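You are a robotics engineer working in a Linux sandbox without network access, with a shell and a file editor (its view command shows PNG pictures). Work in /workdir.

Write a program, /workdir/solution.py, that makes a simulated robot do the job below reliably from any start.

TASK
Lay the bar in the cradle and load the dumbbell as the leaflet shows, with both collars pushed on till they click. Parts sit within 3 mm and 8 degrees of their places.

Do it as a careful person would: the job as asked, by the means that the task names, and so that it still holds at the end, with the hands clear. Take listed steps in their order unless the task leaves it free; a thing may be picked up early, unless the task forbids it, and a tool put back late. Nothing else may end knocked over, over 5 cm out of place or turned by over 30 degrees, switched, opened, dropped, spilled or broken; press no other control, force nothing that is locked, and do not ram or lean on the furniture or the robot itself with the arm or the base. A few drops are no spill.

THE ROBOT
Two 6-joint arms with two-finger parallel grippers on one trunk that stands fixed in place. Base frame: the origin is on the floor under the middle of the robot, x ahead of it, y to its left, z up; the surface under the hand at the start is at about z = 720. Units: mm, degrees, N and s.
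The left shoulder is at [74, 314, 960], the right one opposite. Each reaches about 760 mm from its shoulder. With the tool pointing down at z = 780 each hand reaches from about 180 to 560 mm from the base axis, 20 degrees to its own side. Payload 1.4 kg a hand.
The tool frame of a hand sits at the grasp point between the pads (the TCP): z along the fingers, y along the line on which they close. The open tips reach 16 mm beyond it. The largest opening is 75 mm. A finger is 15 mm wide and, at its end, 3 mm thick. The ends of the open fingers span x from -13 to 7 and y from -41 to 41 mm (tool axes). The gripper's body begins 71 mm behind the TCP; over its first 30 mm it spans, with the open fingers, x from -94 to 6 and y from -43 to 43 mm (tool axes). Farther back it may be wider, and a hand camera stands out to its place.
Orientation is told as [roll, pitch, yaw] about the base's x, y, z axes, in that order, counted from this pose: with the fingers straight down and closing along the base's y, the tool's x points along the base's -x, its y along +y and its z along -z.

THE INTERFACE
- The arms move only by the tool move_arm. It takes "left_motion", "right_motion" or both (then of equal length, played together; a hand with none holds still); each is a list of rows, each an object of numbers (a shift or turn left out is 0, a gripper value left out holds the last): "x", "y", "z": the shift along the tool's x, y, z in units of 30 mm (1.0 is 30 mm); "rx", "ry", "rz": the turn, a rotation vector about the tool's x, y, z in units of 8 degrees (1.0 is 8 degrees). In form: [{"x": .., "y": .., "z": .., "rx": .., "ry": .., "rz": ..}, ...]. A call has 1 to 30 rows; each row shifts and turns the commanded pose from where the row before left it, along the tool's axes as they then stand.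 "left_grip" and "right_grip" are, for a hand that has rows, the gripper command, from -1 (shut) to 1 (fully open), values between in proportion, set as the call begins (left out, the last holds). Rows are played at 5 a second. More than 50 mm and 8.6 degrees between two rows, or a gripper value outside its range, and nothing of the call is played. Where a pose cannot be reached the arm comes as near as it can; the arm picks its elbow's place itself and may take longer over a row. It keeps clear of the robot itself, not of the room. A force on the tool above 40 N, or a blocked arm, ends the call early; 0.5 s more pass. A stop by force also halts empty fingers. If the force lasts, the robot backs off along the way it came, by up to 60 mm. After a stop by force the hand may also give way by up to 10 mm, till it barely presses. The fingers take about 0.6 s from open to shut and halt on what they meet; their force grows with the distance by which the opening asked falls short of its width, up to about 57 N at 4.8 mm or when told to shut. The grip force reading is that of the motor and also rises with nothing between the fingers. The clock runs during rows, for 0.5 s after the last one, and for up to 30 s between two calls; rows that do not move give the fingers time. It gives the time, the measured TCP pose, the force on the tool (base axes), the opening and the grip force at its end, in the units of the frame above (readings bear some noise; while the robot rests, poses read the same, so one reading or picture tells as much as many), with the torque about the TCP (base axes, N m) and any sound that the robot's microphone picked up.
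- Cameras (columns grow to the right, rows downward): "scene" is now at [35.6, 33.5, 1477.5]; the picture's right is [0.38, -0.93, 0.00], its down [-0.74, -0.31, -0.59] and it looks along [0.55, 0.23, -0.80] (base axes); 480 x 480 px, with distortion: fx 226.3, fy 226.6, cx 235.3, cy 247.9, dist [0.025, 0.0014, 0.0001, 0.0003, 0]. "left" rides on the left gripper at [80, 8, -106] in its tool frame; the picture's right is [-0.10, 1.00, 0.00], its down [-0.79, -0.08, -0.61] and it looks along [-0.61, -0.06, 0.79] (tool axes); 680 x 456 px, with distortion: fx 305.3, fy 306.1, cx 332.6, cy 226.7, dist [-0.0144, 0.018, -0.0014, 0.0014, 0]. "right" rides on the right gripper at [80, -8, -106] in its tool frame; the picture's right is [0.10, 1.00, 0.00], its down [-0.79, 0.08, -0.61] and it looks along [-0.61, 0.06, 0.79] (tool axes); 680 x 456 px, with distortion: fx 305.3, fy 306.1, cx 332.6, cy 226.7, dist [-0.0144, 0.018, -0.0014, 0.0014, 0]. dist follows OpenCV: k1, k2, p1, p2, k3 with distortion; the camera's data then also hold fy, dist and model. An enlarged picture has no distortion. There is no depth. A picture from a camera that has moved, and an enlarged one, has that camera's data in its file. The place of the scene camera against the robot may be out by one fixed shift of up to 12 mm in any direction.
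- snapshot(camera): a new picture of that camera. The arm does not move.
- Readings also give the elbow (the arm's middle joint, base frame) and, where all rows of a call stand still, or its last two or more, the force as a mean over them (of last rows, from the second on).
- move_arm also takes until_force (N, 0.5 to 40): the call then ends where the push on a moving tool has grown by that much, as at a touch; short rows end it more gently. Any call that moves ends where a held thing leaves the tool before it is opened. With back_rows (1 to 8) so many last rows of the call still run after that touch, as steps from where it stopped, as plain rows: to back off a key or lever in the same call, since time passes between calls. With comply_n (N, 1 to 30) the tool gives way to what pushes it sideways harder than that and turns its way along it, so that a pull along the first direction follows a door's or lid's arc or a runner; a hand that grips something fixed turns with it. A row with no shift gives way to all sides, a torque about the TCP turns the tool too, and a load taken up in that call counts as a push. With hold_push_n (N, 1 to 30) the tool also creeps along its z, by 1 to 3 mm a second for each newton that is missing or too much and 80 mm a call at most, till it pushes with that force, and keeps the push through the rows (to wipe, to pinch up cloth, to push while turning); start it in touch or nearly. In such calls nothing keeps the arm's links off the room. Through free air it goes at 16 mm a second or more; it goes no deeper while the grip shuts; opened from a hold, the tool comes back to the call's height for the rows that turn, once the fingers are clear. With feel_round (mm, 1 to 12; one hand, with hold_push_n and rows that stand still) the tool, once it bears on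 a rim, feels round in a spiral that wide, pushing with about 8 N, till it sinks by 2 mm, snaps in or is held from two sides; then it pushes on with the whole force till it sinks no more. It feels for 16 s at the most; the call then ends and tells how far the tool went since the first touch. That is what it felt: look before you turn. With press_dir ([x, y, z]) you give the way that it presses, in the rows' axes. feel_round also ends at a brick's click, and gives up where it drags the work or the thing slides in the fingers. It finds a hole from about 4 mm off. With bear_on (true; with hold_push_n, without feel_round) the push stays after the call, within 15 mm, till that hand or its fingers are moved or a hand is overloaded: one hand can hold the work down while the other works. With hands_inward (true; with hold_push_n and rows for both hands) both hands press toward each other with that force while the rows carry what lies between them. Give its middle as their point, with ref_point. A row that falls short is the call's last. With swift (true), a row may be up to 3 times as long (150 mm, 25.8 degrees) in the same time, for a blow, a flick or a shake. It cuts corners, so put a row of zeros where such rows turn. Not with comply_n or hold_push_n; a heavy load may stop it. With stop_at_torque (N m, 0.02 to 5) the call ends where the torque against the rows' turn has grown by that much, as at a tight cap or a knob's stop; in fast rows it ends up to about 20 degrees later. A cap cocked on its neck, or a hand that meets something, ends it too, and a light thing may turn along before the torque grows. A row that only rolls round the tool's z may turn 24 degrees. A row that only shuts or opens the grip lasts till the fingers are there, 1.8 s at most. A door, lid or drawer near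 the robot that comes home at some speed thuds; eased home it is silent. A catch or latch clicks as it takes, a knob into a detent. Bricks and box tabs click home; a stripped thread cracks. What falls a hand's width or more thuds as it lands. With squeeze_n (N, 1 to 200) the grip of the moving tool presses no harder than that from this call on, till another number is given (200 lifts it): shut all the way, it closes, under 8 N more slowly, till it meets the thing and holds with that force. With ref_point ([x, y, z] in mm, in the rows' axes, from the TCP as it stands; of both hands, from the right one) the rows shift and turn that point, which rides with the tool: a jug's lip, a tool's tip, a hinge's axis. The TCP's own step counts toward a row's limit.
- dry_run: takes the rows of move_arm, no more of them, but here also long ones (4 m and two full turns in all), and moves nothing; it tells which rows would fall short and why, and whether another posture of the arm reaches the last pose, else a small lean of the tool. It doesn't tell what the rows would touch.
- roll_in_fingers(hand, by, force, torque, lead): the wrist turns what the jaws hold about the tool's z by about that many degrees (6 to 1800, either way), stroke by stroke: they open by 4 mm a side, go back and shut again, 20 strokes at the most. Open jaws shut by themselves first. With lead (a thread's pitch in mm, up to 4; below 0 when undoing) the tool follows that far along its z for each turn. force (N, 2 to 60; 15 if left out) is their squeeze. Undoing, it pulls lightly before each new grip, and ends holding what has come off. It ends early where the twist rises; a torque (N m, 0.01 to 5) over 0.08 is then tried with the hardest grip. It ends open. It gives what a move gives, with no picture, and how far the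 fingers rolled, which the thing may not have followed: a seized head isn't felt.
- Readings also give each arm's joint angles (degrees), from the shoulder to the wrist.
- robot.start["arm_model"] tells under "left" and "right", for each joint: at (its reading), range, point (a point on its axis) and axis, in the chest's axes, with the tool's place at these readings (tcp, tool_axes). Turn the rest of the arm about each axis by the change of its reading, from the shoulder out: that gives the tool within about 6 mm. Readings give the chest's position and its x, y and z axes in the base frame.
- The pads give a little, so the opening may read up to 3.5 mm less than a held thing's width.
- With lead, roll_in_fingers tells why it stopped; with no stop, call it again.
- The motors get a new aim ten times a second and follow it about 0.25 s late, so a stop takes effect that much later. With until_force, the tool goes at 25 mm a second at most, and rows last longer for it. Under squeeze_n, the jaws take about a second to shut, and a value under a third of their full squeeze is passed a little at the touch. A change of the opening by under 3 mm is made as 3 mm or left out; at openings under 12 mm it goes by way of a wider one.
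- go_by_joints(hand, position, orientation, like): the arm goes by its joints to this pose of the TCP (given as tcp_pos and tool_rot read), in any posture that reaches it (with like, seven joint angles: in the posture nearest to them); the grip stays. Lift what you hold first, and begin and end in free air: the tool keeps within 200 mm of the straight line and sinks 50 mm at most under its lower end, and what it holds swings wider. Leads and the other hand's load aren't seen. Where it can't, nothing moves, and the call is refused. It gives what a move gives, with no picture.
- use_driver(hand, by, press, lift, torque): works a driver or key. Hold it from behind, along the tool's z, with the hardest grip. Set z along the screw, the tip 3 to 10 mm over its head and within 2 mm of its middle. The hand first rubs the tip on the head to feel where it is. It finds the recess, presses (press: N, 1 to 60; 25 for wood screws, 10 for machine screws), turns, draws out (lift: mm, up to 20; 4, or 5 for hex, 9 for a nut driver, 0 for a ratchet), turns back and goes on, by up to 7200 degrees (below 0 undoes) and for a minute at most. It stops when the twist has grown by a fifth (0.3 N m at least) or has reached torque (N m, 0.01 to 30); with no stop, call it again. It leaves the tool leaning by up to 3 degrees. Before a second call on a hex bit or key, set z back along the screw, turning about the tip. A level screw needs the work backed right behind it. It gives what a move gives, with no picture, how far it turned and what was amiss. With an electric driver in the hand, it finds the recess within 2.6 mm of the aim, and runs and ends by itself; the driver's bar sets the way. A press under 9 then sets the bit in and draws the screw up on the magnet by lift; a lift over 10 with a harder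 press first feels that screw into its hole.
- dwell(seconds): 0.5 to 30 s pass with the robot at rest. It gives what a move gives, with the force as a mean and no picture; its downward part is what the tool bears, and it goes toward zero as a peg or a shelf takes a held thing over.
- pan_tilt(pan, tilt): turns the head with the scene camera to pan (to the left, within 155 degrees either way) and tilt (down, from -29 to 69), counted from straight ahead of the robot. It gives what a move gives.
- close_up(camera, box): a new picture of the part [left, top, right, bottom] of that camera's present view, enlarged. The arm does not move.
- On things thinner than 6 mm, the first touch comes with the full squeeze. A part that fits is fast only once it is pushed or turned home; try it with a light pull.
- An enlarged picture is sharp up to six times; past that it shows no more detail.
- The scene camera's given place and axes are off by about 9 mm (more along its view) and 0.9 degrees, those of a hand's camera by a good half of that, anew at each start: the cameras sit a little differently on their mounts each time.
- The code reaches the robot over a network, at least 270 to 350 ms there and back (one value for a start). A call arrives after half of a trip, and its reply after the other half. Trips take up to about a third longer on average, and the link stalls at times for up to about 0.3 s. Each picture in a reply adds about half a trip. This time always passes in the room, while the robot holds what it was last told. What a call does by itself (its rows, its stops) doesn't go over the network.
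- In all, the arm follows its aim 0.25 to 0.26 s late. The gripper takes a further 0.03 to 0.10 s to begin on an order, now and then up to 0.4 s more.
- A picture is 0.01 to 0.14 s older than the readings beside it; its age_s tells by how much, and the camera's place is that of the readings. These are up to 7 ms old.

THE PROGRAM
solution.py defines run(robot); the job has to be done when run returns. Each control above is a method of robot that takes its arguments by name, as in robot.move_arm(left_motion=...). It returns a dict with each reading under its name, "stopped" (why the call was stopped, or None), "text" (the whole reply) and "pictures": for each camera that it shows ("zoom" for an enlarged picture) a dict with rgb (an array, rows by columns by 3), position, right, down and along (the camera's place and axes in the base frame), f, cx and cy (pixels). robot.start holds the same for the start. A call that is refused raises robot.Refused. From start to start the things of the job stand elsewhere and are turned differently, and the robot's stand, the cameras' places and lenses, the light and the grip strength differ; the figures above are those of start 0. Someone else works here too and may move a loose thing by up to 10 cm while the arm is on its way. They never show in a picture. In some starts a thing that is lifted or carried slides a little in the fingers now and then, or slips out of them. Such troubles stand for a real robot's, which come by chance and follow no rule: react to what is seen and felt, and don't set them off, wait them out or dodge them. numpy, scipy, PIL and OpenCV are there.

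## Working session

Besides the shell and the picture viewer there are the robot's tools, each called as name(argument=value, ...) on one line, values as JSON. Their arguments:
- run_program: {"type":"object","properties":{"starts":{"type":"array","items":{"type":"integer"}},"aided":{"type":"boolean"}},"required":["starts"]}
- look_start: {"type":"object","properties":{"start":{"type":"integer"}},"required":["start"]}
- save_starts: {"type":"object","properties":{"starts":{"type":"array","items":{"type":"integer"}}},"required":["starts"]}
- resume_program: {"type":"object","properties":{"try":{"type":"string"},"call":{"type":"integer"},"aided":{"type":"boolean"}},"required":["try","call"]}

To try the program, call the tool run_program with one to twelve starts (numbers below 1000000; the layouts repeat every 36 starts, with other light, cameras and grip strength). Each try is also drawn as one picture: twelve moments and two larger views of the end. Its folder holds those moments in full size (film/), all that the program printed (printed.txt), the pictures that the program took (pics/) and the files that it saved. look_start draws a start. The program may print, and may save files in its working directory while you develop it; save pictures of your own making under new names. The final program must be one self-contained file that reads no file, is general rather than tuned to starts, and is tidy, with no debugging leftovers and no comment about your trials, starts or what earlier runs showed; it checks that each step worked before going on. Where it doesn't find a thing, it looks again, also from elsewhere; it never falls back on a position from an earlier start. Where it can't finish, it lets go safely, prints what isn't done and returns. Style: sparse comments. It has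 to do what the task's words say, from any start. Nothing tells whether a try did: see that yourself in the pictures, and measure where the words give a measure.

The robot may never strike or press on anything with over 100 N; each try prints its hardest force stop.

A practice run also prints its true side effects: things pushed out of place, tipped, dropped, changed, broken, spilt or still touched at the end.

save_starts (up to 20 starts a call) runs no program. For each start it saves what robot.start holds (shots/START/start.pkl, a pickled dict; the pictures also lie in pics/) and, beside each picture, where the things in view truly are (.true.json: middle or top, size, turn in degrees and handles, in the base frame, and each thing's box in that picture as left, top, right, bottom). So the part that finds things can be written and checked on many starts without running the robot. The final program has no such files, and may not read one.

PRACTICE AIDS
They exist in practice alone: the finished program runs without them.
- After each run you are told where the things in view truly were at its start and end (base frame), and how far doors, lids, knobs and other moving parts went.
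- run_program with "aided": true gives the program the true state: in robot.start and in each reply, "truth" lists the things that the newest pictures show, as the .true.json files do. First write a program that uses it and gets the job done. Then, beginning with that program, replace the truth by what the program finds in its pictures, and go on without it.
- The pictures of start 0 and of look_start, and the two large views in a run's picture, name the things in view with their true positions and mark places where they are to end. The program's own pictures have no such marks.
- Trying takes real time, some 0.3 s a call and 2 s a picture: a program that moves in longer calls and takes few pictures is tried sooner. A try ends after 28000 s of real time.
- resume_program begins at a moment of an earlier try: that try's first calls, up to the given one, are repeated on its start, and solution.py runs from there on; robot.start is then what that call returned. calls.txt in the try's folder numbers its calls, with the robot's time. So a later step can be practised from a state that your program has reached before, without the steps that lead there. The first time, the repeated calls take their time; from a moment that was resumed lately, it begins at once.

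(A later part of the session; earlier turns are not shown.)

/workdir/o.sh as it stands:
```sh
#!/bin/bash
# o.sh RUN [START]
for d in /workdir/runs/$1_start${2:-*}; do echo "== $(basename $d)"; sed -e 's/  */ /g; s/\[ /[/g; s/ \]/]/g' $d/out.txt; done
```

resume_program(try="033_start84", call=92, aided=true)

```text
start 84: the program ran to its end; ended at 250 s after 6 calls; force stops 0; side effects: none; picture: runs/034_start84/film.png
truly, at the start (base frame, mm): dumbbell bar middle [452.0, 124.0, 746.0], turned -7.0 degrees; blue weight plate middle [429.0, 381.0, 778.0], turned -36.0 degrees; yellow weight plate middle [506.0, -25.0, 767.0], turned 149.0 degrees; blue weight plate middle [394.0, 333.0, 778.0], turned -36.0 degrees; yellow weight plate middle [475.0, -77.0, 767.0], turned 149.0 degrees; red collar middle [466.0, 429.0, 752.0], turned -36.0 degrees; red collar middle [439.0, -125.0, 752.0], turned -31.0 degrees; bar rest middle [387.0, 138.0, 737.0], turned -89.0 degrees; white rope tray middle [424.0, -445.0, 745.0], turned -90.0 degrees; blue wound rope middle [385.0, -656.0, 736.0], turned -2.0 degrees; plate rest middle [472.0, -75.0, 732.0], turned -121.0 degrees; plate rest middle [433.0, 379.0, 735.0], turned -126.0 degrees; orange wound rope middle [501.0, -300.0, 736.0], turned -92.0 degrees
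truly, at the end (base frame, mm): dumbbell bar middle [569.0, 140.0, 788.0], turned -90.0 degrees; blue weight plate middle [569.0, 213.0, 787.0], turned 0.0 degrees; yellow weight plate middle [331.0, 115.0, 731.0], turned -119.0 degrees; blue weight plate middle [569.0, 65.0, 787.0], turned 0.0 degrees; yellow weight plate middle [475.0, -77.0, 767.0], turned 149.0 degrees; red collar middle [467.0, 430.0, 752.0], turned -36.0 degrees; red collar middle [439.0, -125.0, 752.0], turned -31.0 degrees; bar rest middle [373.0, 113.0, 737.0], turned -96.0 degrees; plate rest middle [472.0, -75.0, 732.0], turned -121.0 degrees; blue wound rope middle [385.0, -656.0, 736.0], turned -2.0 degrees; plate rest middle [433.0, 380.0, 735.0], turned -126.0 degrees; leaflet middle [861.0, 153.0, 853.0], turned -97.0 degrees; white rope tray middle [424.0, -445.0, 745.0], turned -90.0 degrees; green wound rope middle [382.0, -847.0, 736.0], turned 177.0 degrees
```

```bash
cd /workdir && ./o.sh 034
```

```text
== 034_start84
0 plan left 1 0
0 left lean 25 0.0
1 TROUBLE 'the left arm stopped in row 13 (left hand): the held thing left the tool; the commanded pose is now the measured one')
6 AttributeError("'NoneType' object has no attribute 'centre'") [('persist', 1741), ('recover', 1730), ('hover', 1333), ('dropping', 1872), ('offset', 868)]
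```

```bash
cd /workdir && ls && wc -l src/*.py && cat exp1.py && cat build.sh && cat resume.py
```

```text
build.sh
ed.py
exp.py
exp1.py
exp2.py
exp3.py
final.py
final_v1.py
fing.py
fr.py
geo.py
ld.py
mont.py
o.sh
ortho0.py
pics
replay.py
resume.py
rp.py
runs
s.py
shots
show.py
smoke.py
solution.py
src
src_v1
src_v2
src_v3
src_v4
start0
t1.py
t10.py
t11.py
t12.py
t13.py
t14.py
t15.py
t16.py
t17.py
t18.py
t19.py
t2.py
t20.py
t21.py
t22.py
t23.py
t24.py
t25.py
t26.py
t27.py
t3.py
t4.py
t5.py
t6.py
t7.py
t8.py
t9.py
tab.py
tmp
  161 src/a_base.py
  133 src/b_shapes.py
  253 src/c_view.py
  213 src/d_arm.py
   70 src/dev.py
  316 src/e_world.py
   23 src/exp_arm.py
  192 src/f_plan.py
  511 src/g_job.py
    9 src/h_run.py
 1881 total
def main(robot):
    job=resumed(robot); job.calibrated={job.left}; arm=job.left; world=job.world
    travel=job.travel; n=[0]
    def dropping(a,T,*x):
        n[0]+=1
        if n[0]!=DROP: return travel(a,T,*x)
        path=Planner(world,a).route(T); k=len(path)//3
        a.follow(path[:k]); debug('dropping at',world.offset(a.held)); a.follow(path[k:k+6],opening=a.opening+8); raise Trouble('test drop')
    job.travel=dropping
    for _ in range(1): job.persist(job.advance,YELLOW)
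DROP=2
run=devrun(main)
#!/bin/bash
cd /workdir; cat src/[a-h]_*.py src/dev.py ${1:-exp.py} > solution.py; python3 -c "import solution"
import sys,base64,zlib,subprocess; from ld import *
log=pickle.load(open(rundir(sys.argv[1],sys.argv[2])+'/log.pkl','rb')); st=[e[2]['state'] for e in log if e[0]=='note' and e[1]=='state' and e[2]['n']==int(sys.argv[3])][0]
open('tmp/res.py','w').write('''import base64,zlib
STATE,START=pickle.loads(zlib.decompress(base64.b64decode(%r)))
def resumed(robot):
    LOG[0]=('start',{},pickle.loads(pickle.dumps(START)))
    for c,p in START['pictures'].items(): p['rgb']=np.zeros((480,480,3) if c=='scene' else (456,680,3),np.uint8)
    robot.start=START; job=Job(robot); load_state(job.world,STATE); return job
'''%base64.b64encode(zlib.compress(pickle.dumps((st,log[0][2]))))+open(sys.argv[4]).read())
subprocess.run(['./build.sh','tmp/res.py'])
```

```bash
cd /workdir && cat src/g_job.py src/h_run.py
```

```text
# ---------------------------------------------------------------- the job

WORK_AREA = ((230, 700), (-340, 660))
WIDE_AREA = ((230, 780), (-600, 660))


class Job:
    def __init__(self, robot):
        self.robot = robot
        self.world = World(robot)
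        self.left, self.right = self.arms = list(self.world.arms.values())
        self.calibrated, self.active = set(), self.left
        self.faults = (Trouble, robot.Refused, ValueError)

    # ---- moving and looking

    def other(self, arm):
        return self.right if arm is self.left else self.left

    def travel(self, arm, T, opening=None):
        arm.follow(Planner(self.world, arm).route(T), opening)

    def park(self, arm):
        T = pose([170, 540 * arm.sign, 1000], hand_rot(50 * arm.sign, 0))
        if gap(arm.T, T)[0] > 50:
            self.travel(arm, T)

    def best_arm(self, cost):
        """The least cost that an arm's planner gives, and that arm."""
        return min(((cost(Planner(self.world, arm)) + 3 * (arm is not self.active), arm) for arm in self.arms),
                   key=first)

    def use(self, arm):
        self.park(self.other(arm))
        self.active = arm
        if arm not in self.calibrated and self.world.cradle.known:
            self.calibrate(arm)
            self.calibrated.add(arm)

    def overview(self, points, pan=10, tilt=56):
        for arm in self.arms:
            self.park(arm)
        self.robot.pan_tilt(pan=pan, tilt=tilt)
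        self.world.take("scene")
        return self.world.take("scene", points)

    def survey(self):
        world, view = self.world, self.overview(box([260, 800], [-340, 620], [TABLE]))
        world.search(view, world.leaflet, ((500, 830), (-50, 400)))
        for thing in sorted(world.marks, key=lambda t: t is not world.bar):
            world.search(view, thing, WORK_AREA)

    def hover(self, arm, spot, distance=150, turn=0, least_lean=0):
        """Point the hand's camera at a spot of the table."""
        middle, planner = np.r_[spot[:2], TABLE + 30], Planner(self.world, arm)
        heading = np.degrees(np.arctan2(*(middle - arm.chain.point[0])[1::-1]))
        options = []
        for swing, lean, more in itertools.product((0, 1), range(least_lean, 66, 5), range(0, 400, 25)):
            yaw = heading if swing else heading / 2 + turn
            T = pose(middle, hand_rot(yaw, lean)) @ pose(-(distance + more) * EZ)
            options.append((planner.strain(T) + 5 * swing + lean / 50 + more / 10, T))
        free = (T for _, T in sorted(options, key=first) if planner.clearance(T, OPEN) > 12)
        self.travel(arm, next(free, arm.T), OPEN)

    def calibrate(self, arm):
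        """Learn how the arm's readings and its camera are off, from views of the things."""
        world = self.world
        plates = [t.centre for t in world.parts[BLUE if arm is self.left else YELLOW] if t.known]
        for turn, distance in ((0, 200), (25 * arm.sign, 150)):
            self.hover(arm, np.mean([world.cradle.centre] * 2 + plates, axis=0), distance, turn, 30)
            view = world.take(arm.side)
            world.observe_fingers(view)
            world.register(view)
            for thing in world.marks:
                if thing.known:
                    world.observe(view, thing)

    def locate(self, thing):
        """Seek a lost thing from the head, then with each hand's camera all over the table."""
        world = self.world
        for area, pan, tilt in ((WORK_AREA, 10, 56), (WIDE_AREA, 0, 50)):
            if world.search(self.overview(box(*area, [TABLE]), pan, tilt), thing, area, True):
                debug("located", thing.name, world.offset(thing), thing.axis, thing.in_slot)
                return
        for arm, ys in ((self.left, (480, 280, 80)), (self.right, (-80, -280))):
            self.use(arm)
            for spot in box((350, 560), ys, [TABLE]):
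                self.hover(arm, spot, 230)
                world.look(arm.side)
                if self.spot(arm, thing, spot):
                    return
        raise Trouble(f"the {thing.name} is not found")

    def sight(self, arm, thing, play=5.0):
        """Whether the hand's camera finds a thing at or near its believed place."""
        world = self.world
        thing.loosen(0.3, [0.4, 0, 0.4])
        if world.bar.end is not None:
            world.bar.loosen([0.4, 0.4, 0], [0, 0, 0.3])
        return world.look(arm.side, thing, play) or world.observe(world.whole[arm.side], thing, 12)

    def spot(self, arm, thing, near):
        """Whether a thing can be made out, however it lies, around a place in the hand's last picture."""
        world, view = self.world, self.world.whole[arm.side]
        thing.known = bool(world.search(view, thing, [(c - 125, c + 125) for c in near[:2]], True)
                           and world.observe(view, thing))
        debug("spot", thing.name, thing.known, world.offset(thing), thing.axis, thing.in_slot)
        return thing.known

    def find(self, arm, thing):
        """Look at a thing that lies about. Tells whether it was where it was believed to be."""
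        if self.sight(arm, thing):
            return True
        believed = thing.centre
        if not thing.holder and not self.spot(arm, thing, believed):
            thing.refuted.append(believed)
            raise Trouble(f"the {thing.name} is not where it was")
        return False

    def watch(self, arm):
        """See how the held thing lies in the fingers, between which it may have slid or swung."""
        world, thing = self.world, arm.held
        if self.sight(arm, thing):
            return
        held = thing.block.value
        world.filter.loosen(thing.block, thing.slack(4))
        for swing in (6, -6, 12, -12, 20, -20, 30, -30, 0):
            thing.block.value = pose(R=about(EY, swing)) @ held
            if world.observe(world.whole[arm.side], thing):
                debug("swing", swing)
                return
        debug("unseen")
        if not arm.holds():
            raise Trouble(f"the {thing.name} is no longer in the hand")

    # ---- gripping

    def seize(self, arm, thing, end=None):
        world = self.world

        def grasp(back=0):
            return hold.hand(thing.centre, thing.axis, turn) @ pose(-back * EZ)
        for back in (80, 50, 50, 50):
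            _, hold, turn = Planner(world, arm).grasp(thing, end)
            if hold:
                self.travel(arm, grasp(back), OPEN)
            else:
                self.hover(arm, thing.centre, back + 80)
            if self.find(arm, thing) and back == 50:
                break
        else:
            raise Trouble(f"the {thing.name} is not clearly seen")
        if not hold:
            raise Trouble(f"the {thing.name} cannot be gripped as it lies")
        arm.slide(grasp(30), 4, opening=hold.width + 14)
        arm.settle(grasp(30), grasp(48), 3)
        arm.slide(grasp(), 5)
        self.sight(arm, thing)
        arm.settle(grasp(), grasp(16), 2)
        arm.grip(0)
        debug(thing.name, "opening", arm.opening)
        if abs(arm.opening + 1 - hold.width) > 3.5:
            raise Trouble(f"the fingers missed the {thing.name}")
        thing.pass_to(arm, spread(1, [2, 0, 2]))
        thing.hold, thing.in_slot, thing.refuted = hold, False, []
        arm.held, arm.gripped_at = thing, arm.T
        for other in world.things:
            if other.in_slot:
                other.loosen([1, 1, 0], [0, 0, 0.7])

    def pick(self, arm, thing, end):
        self.seize(arm, thing, end)
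        arm.bears = thing.kind.weight
        arm.slide(shifted(arm.T, 45 * EZ), 6)
        self.watch(arm)

    def release(self, arm):
        thing = arm.held
        arm.push, arm.bears, arm.way = np.zeros(3), 0, np.zeros(6)
        arm.follow([arm.q], free=False)
        if thing.holder is arm:
            thing.pass_to(None, spread(0.5, [1, 0, 1]))
        arm.held = None
        arm.grip(arm.opening + (6 if arm.opening < 20 and not thing.holder else 12))
        arm.slide(arm.T @ pose(-50 * EZ), 6)

    def hand_over(self, giver, end):
        """Pass a plate to the other hand, which takes it by its faces."""
        thing, taker = giver.held, self.other(giver)
        self.travel(giver, Planner(self.world, giver).offer(thing.hold))
        self.watch(giver)
        self.active = taker
        self.seize(taker, thing, end if Planner(self.world, taker).grasp(thing, end)[1] else None)
        taker.bears = thing.kind.weight
        taker.follow([taker.q], free=False)
        self.release(giver)
        taker.slide(taker.T @ pose(-40 * EZ), 6)
        self.park(giver)
        self.watch(taker)

    # ---- putting things in place

    def carrier(self, arm, end):
        """Gives the tool pose that has the held thing at a place, told from the seated bar's middle."""
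        thing = arm.held
        cost, turn = Planner(self.world, arm).placement(thing.kind, thing.hold, end)
        if turn is None:
            raise Trouble(f"the {arm.side} arm cannot bring the {thing.name} to its place")
        debug(arm.side, "lean", round(np.degrees(np.arctan2(turn[0, 2], -turn[2, 2]))), round(cost, 1))

        def at(x=0.0, y=0.0, z=0.0, tilt=0.0):
            held, frame = thing.block.value, self.world.frame() @ pose([x, y * (end or 1), z], about(EX, tilt))
            return Hold(held[:3, 3], held[:3, 1]).hand(frame[:3, 3], frame[:3, 1], turn)
        return at

    def line_up(self, arm, at, place, run_up, within):
        """Look and correct till the held thing is at a place."""
        for _ in range(3):
            arm.settle(at(*place), at(*np.add(place, run_up)), within)
            self.watch(arm)
            if arm.miss(at(*place)) < 1.3 * within:
                break

    def lay_bar(self, arm):
        world, bar = self.world, self.world.bar
        at = self.carrier(arm, 0)
        self.travel(arm, at(z=50))
        self.watch(arm)
        for low in (0, 1, -1, 0):
            self.line_up(arm, at, (0, 0, 22), (0, 0, 18), 2.5 if low else 1.1)
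            before = world.offset(bar)  # dev
            if low:
                # One shoulder goes down first, beside its post, and is drawn against it.
                arm.slide(at(0, 8 * low, 24, -6 * low), 3)
                arm.slide(at(0, 8 * low, 11, -6 * low), 3, free=False)
                debug("low", world.offset(bar), bar.axis)
                arm.push = -low * world.cradle.axis
                arm.slide(at(0, -4 * low, 11, -6 * low), 2, free=False)
                debug("drawn", world.offset(bar), bar.axis)
            arm.slide(at(0, -4 * low, 1 if low else 5), 3, free=False)
            arm.push = np.zeros(3)
            debug("peck", low, before, world.offset(bar), bar.axis)
            if world.offset(bar)[2] < 9.5:
                break
        else:
            raise Trouble("the bar does not go into the cradle")
        arm.bears -= 1
        arm.slide(at(z=-1), 2, free=False)
        self.watch(arm)
        self.release(arm)
        self.sight(arm, bar)
        debug("bar", world.offset(bar))
        if norm(world.offset(bar)) > 5:
            raise Trouble("the bar does not lie in the cradle")
        bar.put(world.frame(), spread([0.6, 0.6, 0.3], [0.1, 0.01, 0.6]), world.cradle.rates())
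        bar.end, bar.home = 0, True

    def make_room(self, end):
        """Draw a plate rest a little aside if it bars the way onto a sleeve."""
        world = self.world
        parts = [t for t in world.things if t.in_slot and end * world.offset(t)[1] > 0]
        bodies = [t.slot for t in parts] + [t for t in parts if t.kind is not BLUE]
        way = apply(world.frame(), np.vstack([BLUE.shape.few + end * (BAR_END + y) * EY for y in range(-35, 16, 10)]))

        def room(shift):
            return min((t.kind.shape.distance(apply(inv(t.T), way - shift)).min() for t in bodies), default=99)
        if room(0) > 3:
            return
        shifts = [about(EZ, angle) @ EX * mm for mm in range(10, 32, 3) for angle in range(0, 360, 15)]
        shift = max(shifts, key=lambda s: min(room(s), 11) - norm(s) / 20)
        thing = min(parts, key=lambda t: norm(world.offset(t)))
        arm = self.best_arm(lambda planner: planner.grasp(thing)[0])[1]
        self.use(arm)
        self.seize(arm, thing)
        before, goal = thing.T, shifted(arm.T, shift)
        for force in np.arange(0, 7, 0.6):
            arm.push = force * unit(shift)
            arm.slide(goal, 4, free=False)
            debug("drag", force, shift, thing.centre - before[:3, 3], thing.axis)
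            if (thing.centre - before[:3, 3]) @ unit(shift) > norm(shift) - 4:
                break
        self.release(arm)
        thing.in_slot = True
        moved = thing.T @ inv(before)
        for part in parts:
            T = thing.T if part is thing else moved @ part.T
            part.put(upright(T, part.slot.centre[2] - TABLE), spread([4, 4, 0.5], [1, 0.1, 3]), thing.rates())
        self.find(arm, thing)
        debug("room", room(0))

    def thread(self, arm, end):
        world, thing = self.world, arm.held
        kind, at = thing.kind, self.carrier(arm, end)
        mouth = BAR_END + kind.half

        def depth():
            return end * world.offset(thing)[1]
        # The way to the far end leads low past the front of the cradle rather than over the bar.
        planner = Planner(world, arm)
        for y in (-60, 80):
            T = at(-92, y, kind.radius - 10)
            if depth() < y and planner.strain(T) < 15 and planner.clearance(T, arm.opening, carried=thing) > 15:
                self.travel(arm, T)
        self.travel(arm, at(0, mouth + 8, kind.radius + 25))
        self.watch(arm)
        arm.slide(at(0, mouth + 8), 6)
        planner = Planner(world, arm)
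        run_up = max(((0, 18, 0), (0, 12, 12), (0, 4, 18)), key=lambda r: min(
            8, planner.clearance(at(0, mouth + 3 + r[1], r[2]), arm.opening, [world.bar], thing)))
        # The camera judges distance worst, so later tries aim nearer and farther.
        sight = unit(apply(inv(world.frame()), arm.camera[:3, 3])[::2])
        for attempt in range(8):
            x, z = aim = (0, -2, 2, -3.5)[attempt // 2] * sight
            if attempt % 2:
                turns = np.linspace(0, 6 * np.pi, 26)
                spiral = (2 + turns / 3) * [np.sin(turns), np.cos(turns)]
                middle = aim - 0.7 * (world.offset(thing)[::2] - aim)
                path = [arm.joints_for(at(x, mouth - 14, z)) for x, z in [*(middle + spiral.T), aim]]
            else:
                self.line_up(arm, at, (x, mouth + 3, z), run_up, 1.4)
                path = arm.line(at(x, mouth - 14, z), 3)
            before = world.offset(thing)  # dev
            arm.follow(path, free=False)
            self.watch(arm)
            debug("  try", before, world.offset(thing))
            if depth() < mouth - 7:
                break
        else:
            arm.slide(at(0, mouth + 7), 6)
            raise Trouble(f"the {thing.name} does not go onto the sleeve")
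        # A finger is in the way of the yellow plate's last stretch.
        goal = seat(kind) + (12 if kind is YELLOW else 0)
        for force in (0.5, 2, 4):
            arm.push = -force * end * world.bar.axis
            arm.slide(at(0, goal), 3, free=False)
            debug("  push", force, world.offset(thing))
            if depth() < goal + (1.5 if kind is BLUE else 5):
                break
        self.release(arm)
        self.hang(thing, end, depth(), 1.5)
        thing.home = self.sight(arm, thing, 0) and kind is BLUE and depth() < seat(kind) + 1.5
        debug(thing.name, world.offset(thing))

    def hang(self, thing, end, depth, doubt):
        """Believe a part to be on a sleeve."""
        bar = self.world.bar
        thing.put(bar.T @ pose([0, end * depth, -0.8]), spread([0.6, doubt, 0.6], [2 * doubt, 0.01, 2 * doubt]),
                  bar.rates())
        thing.end = end

    def press(self, thing):
        """Squeeze a part home along the sleeve, with the other finger behind the bar's shoulder."""
        world, kind, end = self.world, thing.kind, thing.end
        hold = Hold([0.5, 0, TIP + GRIP + 1], EY, seat(kind) + kind.half - GRIP_END)

        def span():
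            return max(hold.width, end * world.offset(thing)[1] + kind.half - GRIP_END)

        def place():
            return end * (GRIP_END + span() / 2) * EY

        def at(back=0):
            return hold.hand(apply(world.bar.T, place()), world.bar.axis, turn) @ pose(-back * EZ)
        cost, arm = self.best_arm(lambda planner: planner.posture(hold, [place()])[0])
        self.use(arm)
        turn = Planner(world, arm).posture(hold, [place()])[1]
        if turn is None:
            raise Trouble(f"no arm can press the {thing.name} home")
        self.travel(arm, at(55), OPEN)
        self.sight(arm, thing, 0)
        arm.slide(at(18), 5, opening=span() + 14)
        arm.settle(at(18), at(36), 2.5)
        arm.slide(at(), 3, free=False)
        clicks = arm.clicks
        arm.grip(0, 6)
        over = arm.opening - hold.width
        debug("press", arm.side, round(cost, 1), apply(inv(world.bar.T) @ arm.T, hold.at), round(over, 1), "snap" * (arm.clicks - clicks))
        thing.home = -3.5 < over < (1.5 if arm.clicks > clicks else 0.7)
        for part in world.marks if thing.home else ():
            if part.end == end:
                self.hang(part, end, seat(part.kind), 0.5)
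        arm.grip(span() + 14)
        arm.slide(at(55), 6)
        thing.loosen([0, 0 if thing.home else 4, 0], 0)
        if not self.sight(arm, thing, 0) and over < -3.5:
            thing.known, thing.end = False, None
            raise Trouble(f"the {thing.name} has come off the sleeve")
        if not thing.home:
            raise Trouble(f"the {thing.name} does not go home")

    # ---- the steps

    def mount(self, kind):
        """Put one thing of a kind in its place, with the arm that does it best."""
        world = self.world
        things = [t for t in world.marks if t.kind is kind]
        ends = [end for end in ((0,) if kind is BAR else (1, -1)) if all(t.end != end for t in things)]
        if not any(t.known and t.end is None for t in things):
            self.locate(next(t for t in things if not t.known))
        loose = sorted((t for t in things if t.known and t.end is None),
                       key=lambda t: (not t.holder, abs(world.offset(t)[1])))

        @functools.cache
        def plan(thing, end):
            if thing.holder:
                return Planner(world, thing.holder).placement(kind, thing.hold, end)[0], thing.holder
            return self.best_arm(lambda planner: planner.fetch(thing, end))

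        def effort(order):
            return sum(min(plan(t, end)[0], 500) - end * world.offset(t)[1] / 10 for t, end in zip(loose, order))
        thing, end = loose[0], min(itertools.permutations(ends), key=effort)[0]
        cost, arm = plan(thing, end)
        debug("plan", arm.side, end, round(cost))
        if not thing.holder:
            if cost >= DETOUR and self.other(arm) not in self.calibrated:
                self.use(self.other(arm))
            self.use(arm)
            self.pick(arm, thing, end if cost < DETOUR else None)
        for _ in range(2 if kind in PLATES else 0):
            if Planner(world, thing.holder).placement(kind, thing.hold, end)[1] is None:
                self.hand_over(thing.holder, end)
        self.use(thing.holder)
        if kind is BAR:
            self.lay_bar(thing.holder)
        else:
            self.thread(thing.holder, end)

    def advance(self, kind):
        """Get one more thing of a kind home."""
        def unseated():
            return [t for t in self.world.marks if t.end is not None and not t.home]
        if not unseated():
            self.mount(kind)
        for thing in unseated():
            self.press(thing)

    def recover(self, arm):
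        """Get the hand clear after a step has failed, and see what has become of its load."""
        world, thing = self.world, arm.held
        arm.push = np.zeros(3)
        if not thing:
            arm.grip(arm.opening + 14)
            if arm.T[2, 3] < TABLE + 140:
                arm.slide(arm.T @ pose(-40 * EZ), 6)
            return
        arm.grip(0)
        x, y, z = world.offset(thing)
        end, threaded = int(np.sign(y)), BAR_END + thing.kind.half - abs(y)
        on_sleeve = world.bar.home and np.hypot(x, z) < 12 and threaded > -8
        if arm.holds():
            if on_sleeve:
                arm.slide(shifted(arm.T, end * (threaded + 14) * world.bar.axis), 4, free=False)
            arm.slide(shifted(arm.T, np.clip(TABLE + 125 - thing.centre[2], 0, 45) * EZ), 6)
            return
        self.release(arm)
        if on_sleeve and threaded > thing.kind.half:
            self.hang(thing, end, abs(y), 4)
        else:
            thing.loosen(5, 5)
            self.hover(arm, thing.centre)
            world.look(arm.side)
            self.spot(arm, thing, thing.centre)

    def persist(self, step, *arguments):
        for tries_left in range(5, -1, -1):
            try:
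                return step(*arguments)
            except self.faults:
                debug("TROUBLE", repr(sys.exc_info()[1])[8:])
                with contextlib.suppress(*self.faults):
                    self.recover(self.active)
                if not tries_left:
                    raise

    def work(self):
        world = self.world
        for arm in self.arms:
            arm.take_command()
        self.persist(self.survey)
        if not world.cradle.known:
            self.persist(self.locate, world.cradle)
        self.persist(self.advance, BAR)
        for end in (1, -1):
            self.persist(self.make_room, end)
        for kind, parts in world.parts.items():
            while not all(part.home for part in parts):
                self.persist(self.advance, kind)

    def put_back(self, arm):
        self.travel(arm, shifted(arm.gripped_at, 45 * EZ))
        arm.slide(arm.gripped_at, 3, free=False)
        self.release(arm)

    def finish(self):
        """Leave the hands empty and clear, and tell what a last look finds amiss."""
        world = self.world
        with contextlib.suppress(*self.faults):
            self.persist(lambda: self.active.held and self.put_back(self.active))
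            view = self.persist(self.overview, apply(world.frame(), box([-90, 90], [-140, 140], [-70, 50])))
            for thing in world.marks:
                if thing.home or thing is world.cradle:
                    thing.loosen(1, [2, 0, 2])
                    thing.home = world.observe(view, thing) is not False
                    debug("last", thing.name, thing.merit)
        for thing in world.marks:
            if thing.kind.radius and not thing.home:
                print(f"Not done: a {thing.name} is not seen in its place.")
        if sum(arm.clicks for arm in self.arms) < 2:
            print("Not done: fewer than two collars were heard to click.")


def run(robot):
    job = Job(robot)
    try:
        job.work()
    except job.faults as trouble:
        print(f"The job cannot be finished: {trouble}.")
    job.finish()
```

```bash
cd /workdir && cat src/a_base.py src/b_shapes.py src/d_arm.py
```

```text
import contextlib
import functools
import itertools
import types

import cv2
import numpy as np
from scipy.spatial import ConvexHull
from scipy.spatial.transform import Rotation

EX, EY, EZ = np.eye(3)
DOWN = np.diag([-1.0, 1.0, -1.0])
TABLE = 720.0


# ---------------------------------------------------------------- poses

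def unit(v):
    v = np.asarray(v, float)
    return v / np.maximum(np.linalg.norm(v, axis=-1, keepdims=True), 1e-12)


def norm(v):
    return float(np.linalg.norm(v))


def first(items):
    return items[0]


def rot(vec):
    return cv2.Rodrigues(np.asarray(vec, float).reshape(3, 1))[0]


def rotvec(R):
    return Rotation.from_matrix(R).as_rotvec()


def about(axis, degrees):
    return rot(unit(axis) * np.radians(degrees))


def pose(p=(0, 0, 0), R=None):
    T = np.eye(4)
    T[:3, 3] = p
    if R is not None:
        T[:3, :3] = R
    return T


def inv(T):
    return pose(-T[:3, :3].T @ T[:3, 3], T[:3, :3].T)


def apply(T, points):
    return np.asarray(points, float) @ T[:3, :3].T + T[:3, 3]


def shifted(T, by):
    return pose(T[:3, 3] + by, T[:3, :3])


def gap(A, B):
    """Distance (mm) and angle (degrees) between two poses."""
    c = (np.trace(A[:3, :3].T @ B[:3, :3]) - 1) / 2
    return norm(A[:3, 3] - B[:3, 3]), float(np.degrees(np.arccos(np.clip(c, -1, 1))))


def blend(A, B, s):
    turn = rotvec(A[:3, :3].T @ B[:3, :3])
    return pose(A[:3, 3] + s * (B[:3, 3] - A[:3, 3]), A[:3, :3] @ rot(s * turn))


def upright(T, height):
    """The pose at a height over the table with the y axis of T made level."""
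    return pose([*T[:2, 3], TABLE + height], rot(EZ * np.arctan2(-T[0, 1], T[1, 1])))


def hand_rot(yaw, lean):
    """Fingers down, leant forward by lean, then turned about the vertical."""
    return about(EZ, yaw) @ about(EY, -lean) @ DOWN


# ---------------------------------------------------------------- kinematics

class Chain:
    """Six-joint model of one arm; angles in radians."""

    def __init__(self, start, side):
        m = start["arm_model"][side]
        use = [0, 1, 3, 4, 5, 6]
        chest = np.array(start["chest position"], float)
        self.at = np.radians(m["at"])[use]
        self.range = np.radians(m["range"])[use]
        self.range[2, 0] += np.radians(16.5)  # keeps the elbow off full stretch
        self.point = np.array(m["point"], float)[use] + chest
        self.axis = unit(np.array(m["axis"], float)[use])
        R = Rotation.from_matrix(np.array(m["tool_axes"]).T).as_matrix()
        self.tool = pose(m["tcp"] + chest, R)
        p, a = self.point, self.axis
        wrist = p[5] + a[5] * ((p[4] - p[5]) @ a[5])
        self.wrist = apply(inv(self.tool), wrist)
        out = np.cross(a[1], EZ)
        self.heading = np.arctan2(out[1], out[0])
        flat = [complex((x - p[0]) @ out, x[2]) for x in (p[1], p[2], p[3], wrist)]
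        self.shoulder = flat[0]
        self.links = np.diff(flat)
        self.sign5 = np.sign(a[4] @ np.cross(R[:, 2], a[1]))
        self.sign6 = np.sign(a[5] @ R[:, 2])
        self.wrist_at = self._wrist_angles(R, a[1])

    @staticmethod
    def _wrist_angles(R, across):
        n = np.cross(across, R[:, 2])
        return np.array([np.arcsin(np.clip(R[:, 2] @ across, -1, 1)), np.arctan2(-n @ R[:, 1], n @ R[:, 0])])

    def frames(self, q):
        T = np.eye(4)
        points, axes = [], []
        for p, a, d in zip(self.point, self.axis, q - self.at):
            points.append(apply(T, p))
            axes.append(T[:3, :3] @ a)
            R = rot(a * d)
            T = T @ pose(p - R @ p, R)
        return T @ self.tool, np.array(points), np.array(axes)

    def fk(self, q):
        return self.frames(q)[0]

    def jacobian(self, q, at=None):
        T, points, axes = self.frames(q)
        at = T[:3, 3] if at is None else at
        return np.vstack([np.cross(axes, at - points).T, axes.T])

    def ik(self, T):
        """Joint angles for a tool pose, or None where the arm is too short."""
        R = T[:3, :3]
        w = apply(T, self.wrist)
        dx, dy = w[:2] - self.point[0][:2]
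        heading = np.arctan2(dy, dx)
        out = np.array([np.cos(heading), np.sin(heading), 0])
        last = complex(R[:, 2] @ out, R[2, 2])
        l1, l2, l3 = abs(self.links)
        reach = complex(np.hypot(dx, dy), w[2]) - l3 * last / abs(last) - self.shoulder
        c = (abs(reach) ** 2 - l1 * l1 - l2 * l2) / (2 * l1 * l2)
        if abs(c) > 1:
            return None
        bend = np.exp(-1j * np.arccos(c))
        upper = reach / (l1 + l2 * bend)
        turn = -np.angle(np.array([upper, upper * bend, last]) / self.links)
        d5, d6 = self._wrist_angles(R, np.array([-out[1], out[0], 0])) - self.wrist_at
        q = self.at + [(heading - self.heading) * self.axis[0][2], turn[0], turn[1] - turn[0],
                       turn[2] - turn[1], d5 * self.sign5, d6 * self.sign6]
        mid = self.range.mean(1)
        return (q - mid + np.pi) % (2 * np.pi) - np.pi + mid

    def margin(self, q):
        """Degrees to the nearest joint end."""
        if q is None:
            return -90.0
        return float(np.degrees(min((q - self.range[:, 0]).min(), (self.range[:, 1] - q).min())))


# ---------------------------------------------------------------- shapes

def box(xs, ys, zs):
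    return np.stack(np.meshgrid(xs, ys, zs, indexing="ij"), -1).reshape(-1, 3).astype(float)


def lathe(profile, n=48):
    """Points of a solid turned about y, from (radius, y) pairs."""
    a = np.arange(n) * 2 * np.pi / n
    return np.vstack([np.c_[r * np.cos(a), np.full(n, y), r * np.sin(a)] for r, y in profile])


class Shape:
    """A union of convex solids, with sample points along their edges."""

    def __init__(self, solids, step=2.5):
        self.planes, rows = [], []
        for k, points in enumerate(solids):
            hull = ConvexHull(points)
            normals = hull.equations[:, :3]
            self.planes.append(np.unique(hull.equations.round(4), axis=0))
            for i, m in zip(*np.nonzero(hull.neighbors > np.arange(len(normals))[:, None])):
                j = hull.neighbors[i, m]
                if normals[i] @ normals[j] < 0.9999:
                    a, b = points[np.delete(hull.simplices[i], m)]
                    n = max(1, round(norm(b - a) / step))
                    rest = [*unit(b - a), *normals[i], *normals[j], k]
                    rows += [[*(a + (b - a) * (t + 0.5) / n), *rest] for t in range(n)]
        self.points, self.tangent, self.face1, self.face2, solid = np.hsplit(np.array(rows), [3, 6, 9, 12])
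        self.solid = solid[:, 0]
        self.few = np.random.default_rng(0).permutation(self.points)[:500]
        self.radius = np.linalg.norm(self.points, axis=1).max()

    def hides(self, eye, points, grow, far=1.0, own=None):
        """Which sight lines meet the shape before far times the distance of their point."""
        hidden = np.zeros(len(points), bool)
        if not len(points) or np.linalg.norm(np.cross(unit(points - eye), eye), axis=1).min() > self.radius + grow:
            return hidden
        for k, planes in enumerate(self.planes):
            rate = (points - eye) @ planes[:, :3].T + 1e-9
            t = (grow - planes[:, :3] @ eye - planes[:, 3]) / rate
            hit = np.where(rate < 0, t, 0).max(1) < np.where(rate > 0, t, far).min(1)
            hidden |= hit if own is None else hit & (own != k)
        return hidden

    def outline(self, eye, creases=False):
        """Silhouette points seen from eye, with their outward normals; on request all sharp edges too."""
        sight = eye - self.points
        first, second = ((sight * face).sum(1) > 0 for face in (self.face1, self.face2))
        sharp = creases & first & ((self.face1 * self.face2).sum(1) < 0.5)
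        i = np.nonzero((first != second) | sharp)[0]
        i = i[~self.hides(eye, self.points[i], 0.4, 1.0 if creases else 3.0, self.solid[i])]
        normals = unit(np.cross(self.tangent[i], sight[i]))
        return self.points[i], normals * np.sign((normals * (self.face1[i] + self.face2[i])).sum(1))[:, None]

    def distance(self, points):
        return np.min([(points @ p[:, :3].T + p[:, 3]).max(1) for p in self.planes], axis=0)


GRIP_END, SHOULDER, BAR_END, SLEEVE, GRIP = 58.0, 66.0, 119.0, 12.5, 14.0
SEAT_HEIGHT = 68.0
TIP = 16.0


def forked_stand(base, inner, outer, top, mouth, notch):
    """A plate with two notched posts."""
    solids = [base]
    for s in (-1, 1):
        ys = (s * inner, s * outer)
        solids.append(box((-24, 24), ys, (1, notch)))
        horn = ((25.8, 1), (25.8, top), (mouth, top), (15, top - 4.7), (15, 1))
        solids += [np.array([[t * x, y, z] for y in ys for x, z in horn]) for t in (-1, 1)]
    return solids


def bar_solids():
    solids = [lathe([(GRIP, -59), (GRIP, 59)], 32)]
    for s in (-1, 1):
        solids.append(lathe([(20.8, s * GRIP_END), (20.8, s * SHOULDER)], 32))
        solids.append(lathe([(SLEEVE, s * 65), (SLEEVE, s * (BAR_END - 2)), (SLEEVE - 2, s * BAR_END)], 32))
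    return solids


def disc(radius, half, chamfer):
    r, h = radius - chamfer, half - chamfer
    return [lathe([(r, -half), (radius, -h), (radius, h), (r, half)], 2 * int(radius))]


# Sections of a finger: z, front x, back x, inner y, outer y.
FINGER = [(TIP, 6.7, -5.6, 0.0, 2.8), (-11.3, 7, -29.1, 0.9, 7.5), (-45, 7, -56.6, 2.7, 21.7), (-64, 7, -94, 4, 30)]


def finger_solids(opening, sections):
    return [np.array([[x, s * (opening / 2 + y), z] for z, front, back, inner, outer in sections[k:k + 2]
                      for x in (front, back) for y in (inner, outer)])
            for s in (-1, 1) for k in range(len(sections) - 1)]


@functools.lru_cache(maxsize=200)
def finger_shape(opening):
    return Shape(finger_solids(opening, FINGER[:3]), 1.5)


@functools.lru_cache(maxsize=200)
def hand_shape(opening, camera_y=None):
    wide = max(52, opening / 2 + 31)
    solids = [box((-100, 8), (-wide, wide), (-95, -62)), box((-100, -14), (-30, 30), (-200, -95))]
    if camera_y is not None:
        solids.append(box((70, 98), (camera_y - 14, camera_y + 14), (-128, -98)))
    return Shape(finger_solids(opening, FINGER) + solids, 7)


class Kind:
    def __init__(self, colour, solids, radius=0.0, half=0.0, weight=0.0, slot_height=0.0, step=2.5):
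        self.colour, self.shape = colour, Shape(solids, step)
        self.radius, self.half, self.weight, self.slot_height = radius, half, weight, slot_height
        if slot_height:
            walls = box((-0.66 * radius, 0.66 * radius), (-half - 5, half + 5), (-slot_height, -0.6 * radius))
            self.slot = Kind("wood", [walls], step=4)


CRADLE = Kind("dark", forked_stand(box((-44.8, 44.8), (-60, 60), (0, 5.7)), 43.1, 56.9, 73.8, 19.2, 51)
              + [box((-66.2, 66.2), (-11.2, 11.2), (0, 3))])
BAR = Kind("steel", bar_solids(), 21, BAR_END, 5.3)
BLUE = Kind("blue", disc(47.7, 7, 2), 48, 7, 4.9, 58, 1.5)
YELLOW = Kind("yellow", disc(36.8, 5.5, 2), 37, 5.5, 2.5, 47, 1.5)
PLATES = (BLUE, YELLOW)
COLLAR = Kind("red", disc(21.8, 11, 1.6), 22, 11, 0.5, 32, 1.5)
BAR_REST = Kind("wood", forked_stand(box((-26, 26), (-55, 55), (0, 6)), 41.2, 52.8, 34, 16, 18))
LEAFLET = Kind("paper", [np.array([[x, y, z] for y in (-210, 210) for x, z in ((0, 0), (193, 0), (134, 265))], float)],
               step=8)


# ---------------------------------------------------------------- arms

STIFFNESS = np.array([80.0, 80, 80, 10, 8, 10]) * 1000
FRICTION = np.radians([0.38, 0.35, 0.35, 0.55, 0.6, 0.55])
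FRICTION_PER_TORQUE = np.radians([0.09, 0.09, 0.08, 0.4, 0.4, 0.4]) / 1000
DRIFT = spread(1.6, 0.4)
OPEN = 75.0


class Trouble(Exception):
    """A step did not work."""


class Arm:
    """One arm: its readings, its calibration and a controller for its soft, sticky joints."""

    def __init__(self, robot, side, filt):
        self.robot, self.side, self.filter = robot, side, filt
        self.sign = 1 if side == "left" else -1
        self.chain = Chain(robot.start, side)
        self.command = self.chain.tool
        self.camera_told = inv(self.chain.tool) @ View(side, robot.start["pictures"][side]).told
        self.held, self.bears, self.push = None, 0.0, np.zeros(3)
        self.way = np.zeros(6)
        self.lead = np.c_[np.zeros(6), FRICTION, np.ones(6)]
        self.lead_cov = np.tile(np.diag(np.square([0.005, 0.0025, 0.25])), (6, 1, 1))
        self.clicks, self.gripped_at = 0, None
        self.read(robot.start)
        centre = adjoint(pose([350, 100 * self.sign, 850]))
        self.base = filt.add(np.eye(4), centre @ spread(14, 0.4) @ centre.T)
        self.offsets = filt.add(np.zeros(6), np.diag(np.radians([0.8, 1.2, 1.2, 2.5, 2.5, 2.5]) ** 2))
        self.flex = filt.add(np.zeros(6), np.diag(np.radians([0.05, 0.1, 0.1, 0.5, 0.6, 0.6]) ** 2))
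        self.drift = filt.add(np.eye(4), DRIFT)
        self.mount = filt.add(np.eye(4), spread([3, 3, 6], 0.3))
        self.seen_at = self.chain.tool
        middle = pose([380, 150 * self.sign, 830], DOWN)
        H = (adjoint(inv(middle)) @ self.rates(self.chain.ik(middle)))[:3]
        prior = H @ filt.cov @ H.T
        filt.update(H, prior, np.zeros(3), np.linalg.inv(np.linalg.inv(prior) + np.eye(3) / 8 ** 2))

    def read(self, reply):
        """Joint angles from both the rounded joint readings and the rounded tool pose."""
        q = np.radians(reply[self.side + "_joint angles"])[[0, 1, 3, 4, 5, 6]]
        T = self.chain.fk(q)
        turn = Rotation.from_euler("xyz", reply[self.side + "_tool_rot"], degrees=True).as_matrix() @ DOWN
        miss = np.r_[reply[self.side + "_tcp_pos"] - T[:3, 3], rotvec(turn @ T[:3, :3].T)]
        J = self.chain.jacobian(q)
        self.q = q + J.T @ np.linalg.solve(J @ J.T + np.diag(np.repeat([160, 1.1], 3) ** 2), miss)
        self.opening = round(max(reply[self.side + "_opening"], 0.0), 1)

    def torques(self, q):
        """Joint torques (N mm) from the arm's own weight, and from its load and its push."""
        tool, points, axes = self.chain.frames(q)
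        own = np.zeros(6)
        for at, weight, joints in ((points[1:3].mean(0), 14, 2), (points[2:4].mean(0), 10, 3),
                                   (points[3:5].mean(0), 4.5, 4), (apply(tool, [-44, 0, -108]), 11, 6)):
            own[:joints] -= weight * np.cross(axes, at - points)[:joints, 2]
        at = apply(tool, self.held.block.value[:3, 3]) if self.held else tool[:3, 3]
        return own, np.cross(axes, at - points) @ (-self.bears * EZ - self.push)

    def true_joints(self, q):
        return q + self.offsets.value + self.flex.value * sum(self.torques(q)) / 1000

    def pose_at(self, q):
        return self.base.value @ self.chain.fk(self.true_joints(q)) @ self.drift.value

    @property
    def T(self):
        return self.pose_at(self.q)

    @property
    def camera(self):
        return self.T @ self.camera_told @ self.mount.value

    def rates(self, q=None):
        """The hand's twist in the base frame for a change of the filter's state."""
        q = self.q if q is None else q
        _, points, axes = self.chain.frames(self.true_joints(q))
        screws = adjoint(self.base.value) @ np.c_[np.cross(points, axes), axes].T
        return self.filter.rows((self.base, adjoint(self.base.value)), (self.offsets, screws),
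                                (self.flex, screws * sum(self.torques(q)) / 1000),
                                (self.drift, adjoint(self.pose_at(q))))

    def sync(self, view):
        """Let the local error age with the way gone since the last picture."""
        told = view.told @ inv(self.camera_told)
        mm, degrees = gap(told, self.seen_at)
        keep = np.exp(-(25 + mm + 3 * degrees) / 300)
        self.filter.reset(self.drift, blend(np.eye(4), self.drift.value, keep),
                          self.filter.rows((self.drift, keep * np.eye(6))), (1 - keep ** 2) * DRIFT)
        self.seen_at = told

    def solver(self):
        """A quick inverse of pose_at, good enough for planning."""
        before, after, shift = inv(self.base.value), inv(self.drift.value), self.true_joints(self.q) - self.q

        def solve(T):
            q = self.chain.ik(before @ T @ after)
            return None if q is None else q - shift
        return solve

    def joints_for(self, T):
        true = self.chain.ik(inv(self.base.value) @ T @ inv(self.drift.value))
        if true is None:
            raise Trouble(f"the {self.side} arm cannot reach {T[:3, 3].round()}")
        q = true
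        for _ in range(2):
            q = q + true - self.true_joints(q)
        return q

    def play(self, commands, opening=None, **options):
        """Send commanded poses, one a row. Gives the reason of an early stop, if any."""
        poses = [self.command]
        for T in commands:
            mm, degrees = gap(poses[-1], T)
            n = int(max(mm / 48, degrees / 8.2)) + 1
            poses += [blend(poses[-1], T, (k + 1) / n) for k in range(n)]
        if opening is not None:
            options[self.side + "_grip"] = float(np.clip(2 * opening / OPEN - 1, -1, 1))
        for first in range(0, len(poses) - 1, 30):
            part = poses[first:first + 31]
            steps = [inv(A) @ B for A, B in zip(part, part[1:])]
            rows = [dict(zip(("x", "y", "z", "rx", "ry", "rz"),
                             np.r_[D[:3, 3] / 30, np.degrees(rotvec(D[:3, :3])) / 8].tolist())) for D in steps]
            reply = self.robot.move_arm(**{self.side + "_motion": rows}, **options)
            self.read(reply)
            self.clicks += any(word in str(reply.get("heard")) for word in ("snap", "click"))
            self.command = part[-1]
            if reply["stopped"]:
                self.command = self.chain.fk(self.q)
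                self.way[:] = 0
                return reply["stopped"]
        return None

    def aim(self, q, way):
        """The joint command that brings the arm to q, going the given way, against its load and its friction."""
        own, load = self.torques(q)
        sag, friction, give = self.lead.T
        aim = q + sag + way * (friction + FRICTION_PER_TORQUE * abs(own + load)) - give * load / STIFFNESS
        return np.clip(aim, *(self.chain.range + np.radians([0.5, -0.5])).T)

    def learn(self, wanted, joints, travelled):
        """Correct the joints' sag, friction and give from where a move in free air has ended."""
        terms = np.c_[np.ones(6), self.way, -self.torques(wanted)[1] / STIFFNESS]
        for j in joints:
            cov, h = self.lead_cov[j], terms[j]
            cov += np.diag(np.square([0.004, 0.0012, 0.1])) * min(1, 0.06 + travelled)
            gain = cov @ h / (h @ cov @ h + np.radians(0.2) ** 2)
            self.lead[j] += gain * np.clip(wanted[j] - self.q[j], -0.02, 0.02)
            cov -= np.outer(gain, h @ cov)

    def send(self, aims, opening=None):
        stopped = self.play(map(self.chain.fk, aims), opening)
        if stopped:
            raise Trouble(f"the {self.side} arm {stopped}")

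    def follow(self, path, opening=None, free=True):
        """Move through joint angles, one set a row."""
        start, at, aims = self.q, self.q.copy(), []
        for q in path:
            moves = abs(q - at) > np.radians(0.1)
            self.way, at = np.where(moves, np.sign(q - at), self.way), np.where(moves, q, at)
            aims.append(self.aim(at, self.way))
        last = self.chain.ik(self.command)
        aims = np.array([aims[0] if last is None else last] * 2 + aims + aims[-1:] * 3)
        self.send(0.35 * aims[2:] + 0.45 * aims[1:-1] + 0.2 * aims[:-2], opening)
        if free:
            run = self.way * (at - np.vstack([start, *path])[-8:])
            self.learn(at, np.nonzero(run.max(0) > np.radians(0.5))[0], abs(at - start).max())

    def line(self, T, step=20.0, start=None):
        """Joint angles along the straight way to a pose."""
        start = self.T if start is None else start
        mm, degrees = gap(start, T)
        n = int(max(mm / step, degrees / min(6, step / 2))) + 1
        return [self.joints_for(blend(start, T, (k + 1) / n)) for k in range(n)]

    def slide(self, T, step=20.0, **options):
        self.follow(self.line(T, step), **options)

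    def miss(self, T):
        """How far the held thing, or else the fingertips, are from where a tool pose would have them."""
        at = self.held.block.value if self.held else pose(TIP / 2 * EZ)
        mm, degrees = gap(self.T @ at, T @ at)
        return np.hypot(mm, 0.4 * degrees)

    def settle(self, T, start, within, tries=3):
        """Run up to a pose from start till the hand stops close to it: in small steps the joints would stick."""
        for _ in range(tries):
            if self.miss(T) > within:
                self.follow(self.line(start, 6) + [self.joints_for(start)] * 2 + self.line(T, 4, start))

    def grip(self, opening, rows=4, **options):
        self.play([self.command] * rows, opening, **options)

    def holds(self):
        return self.opening > self.held.hold.width - 5

    def take_command(self):
        """Set the commanded pose, which no reading tells, to the present one."""
        T = self.chain.fk(self.q)
        turn = Rotation.from_matrix(T[:3, :3] @ DOWN).as_euler("xyz", degrees=True)
        try:
            self.read(self.robot.go_by_joints(hand=self.side, position=T[:3, 3].tolist(), orientation=turn.tolist(),
                                              like=np.insert(np.degrees(self.q), 2, 0).tolist()))
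        except self.robot.Refused:
            pass
        self.command = T

    def shape(self, opening=None):
        return hand_shape(round(self.opening if opening is None else opening), 8 * self.sign)
```

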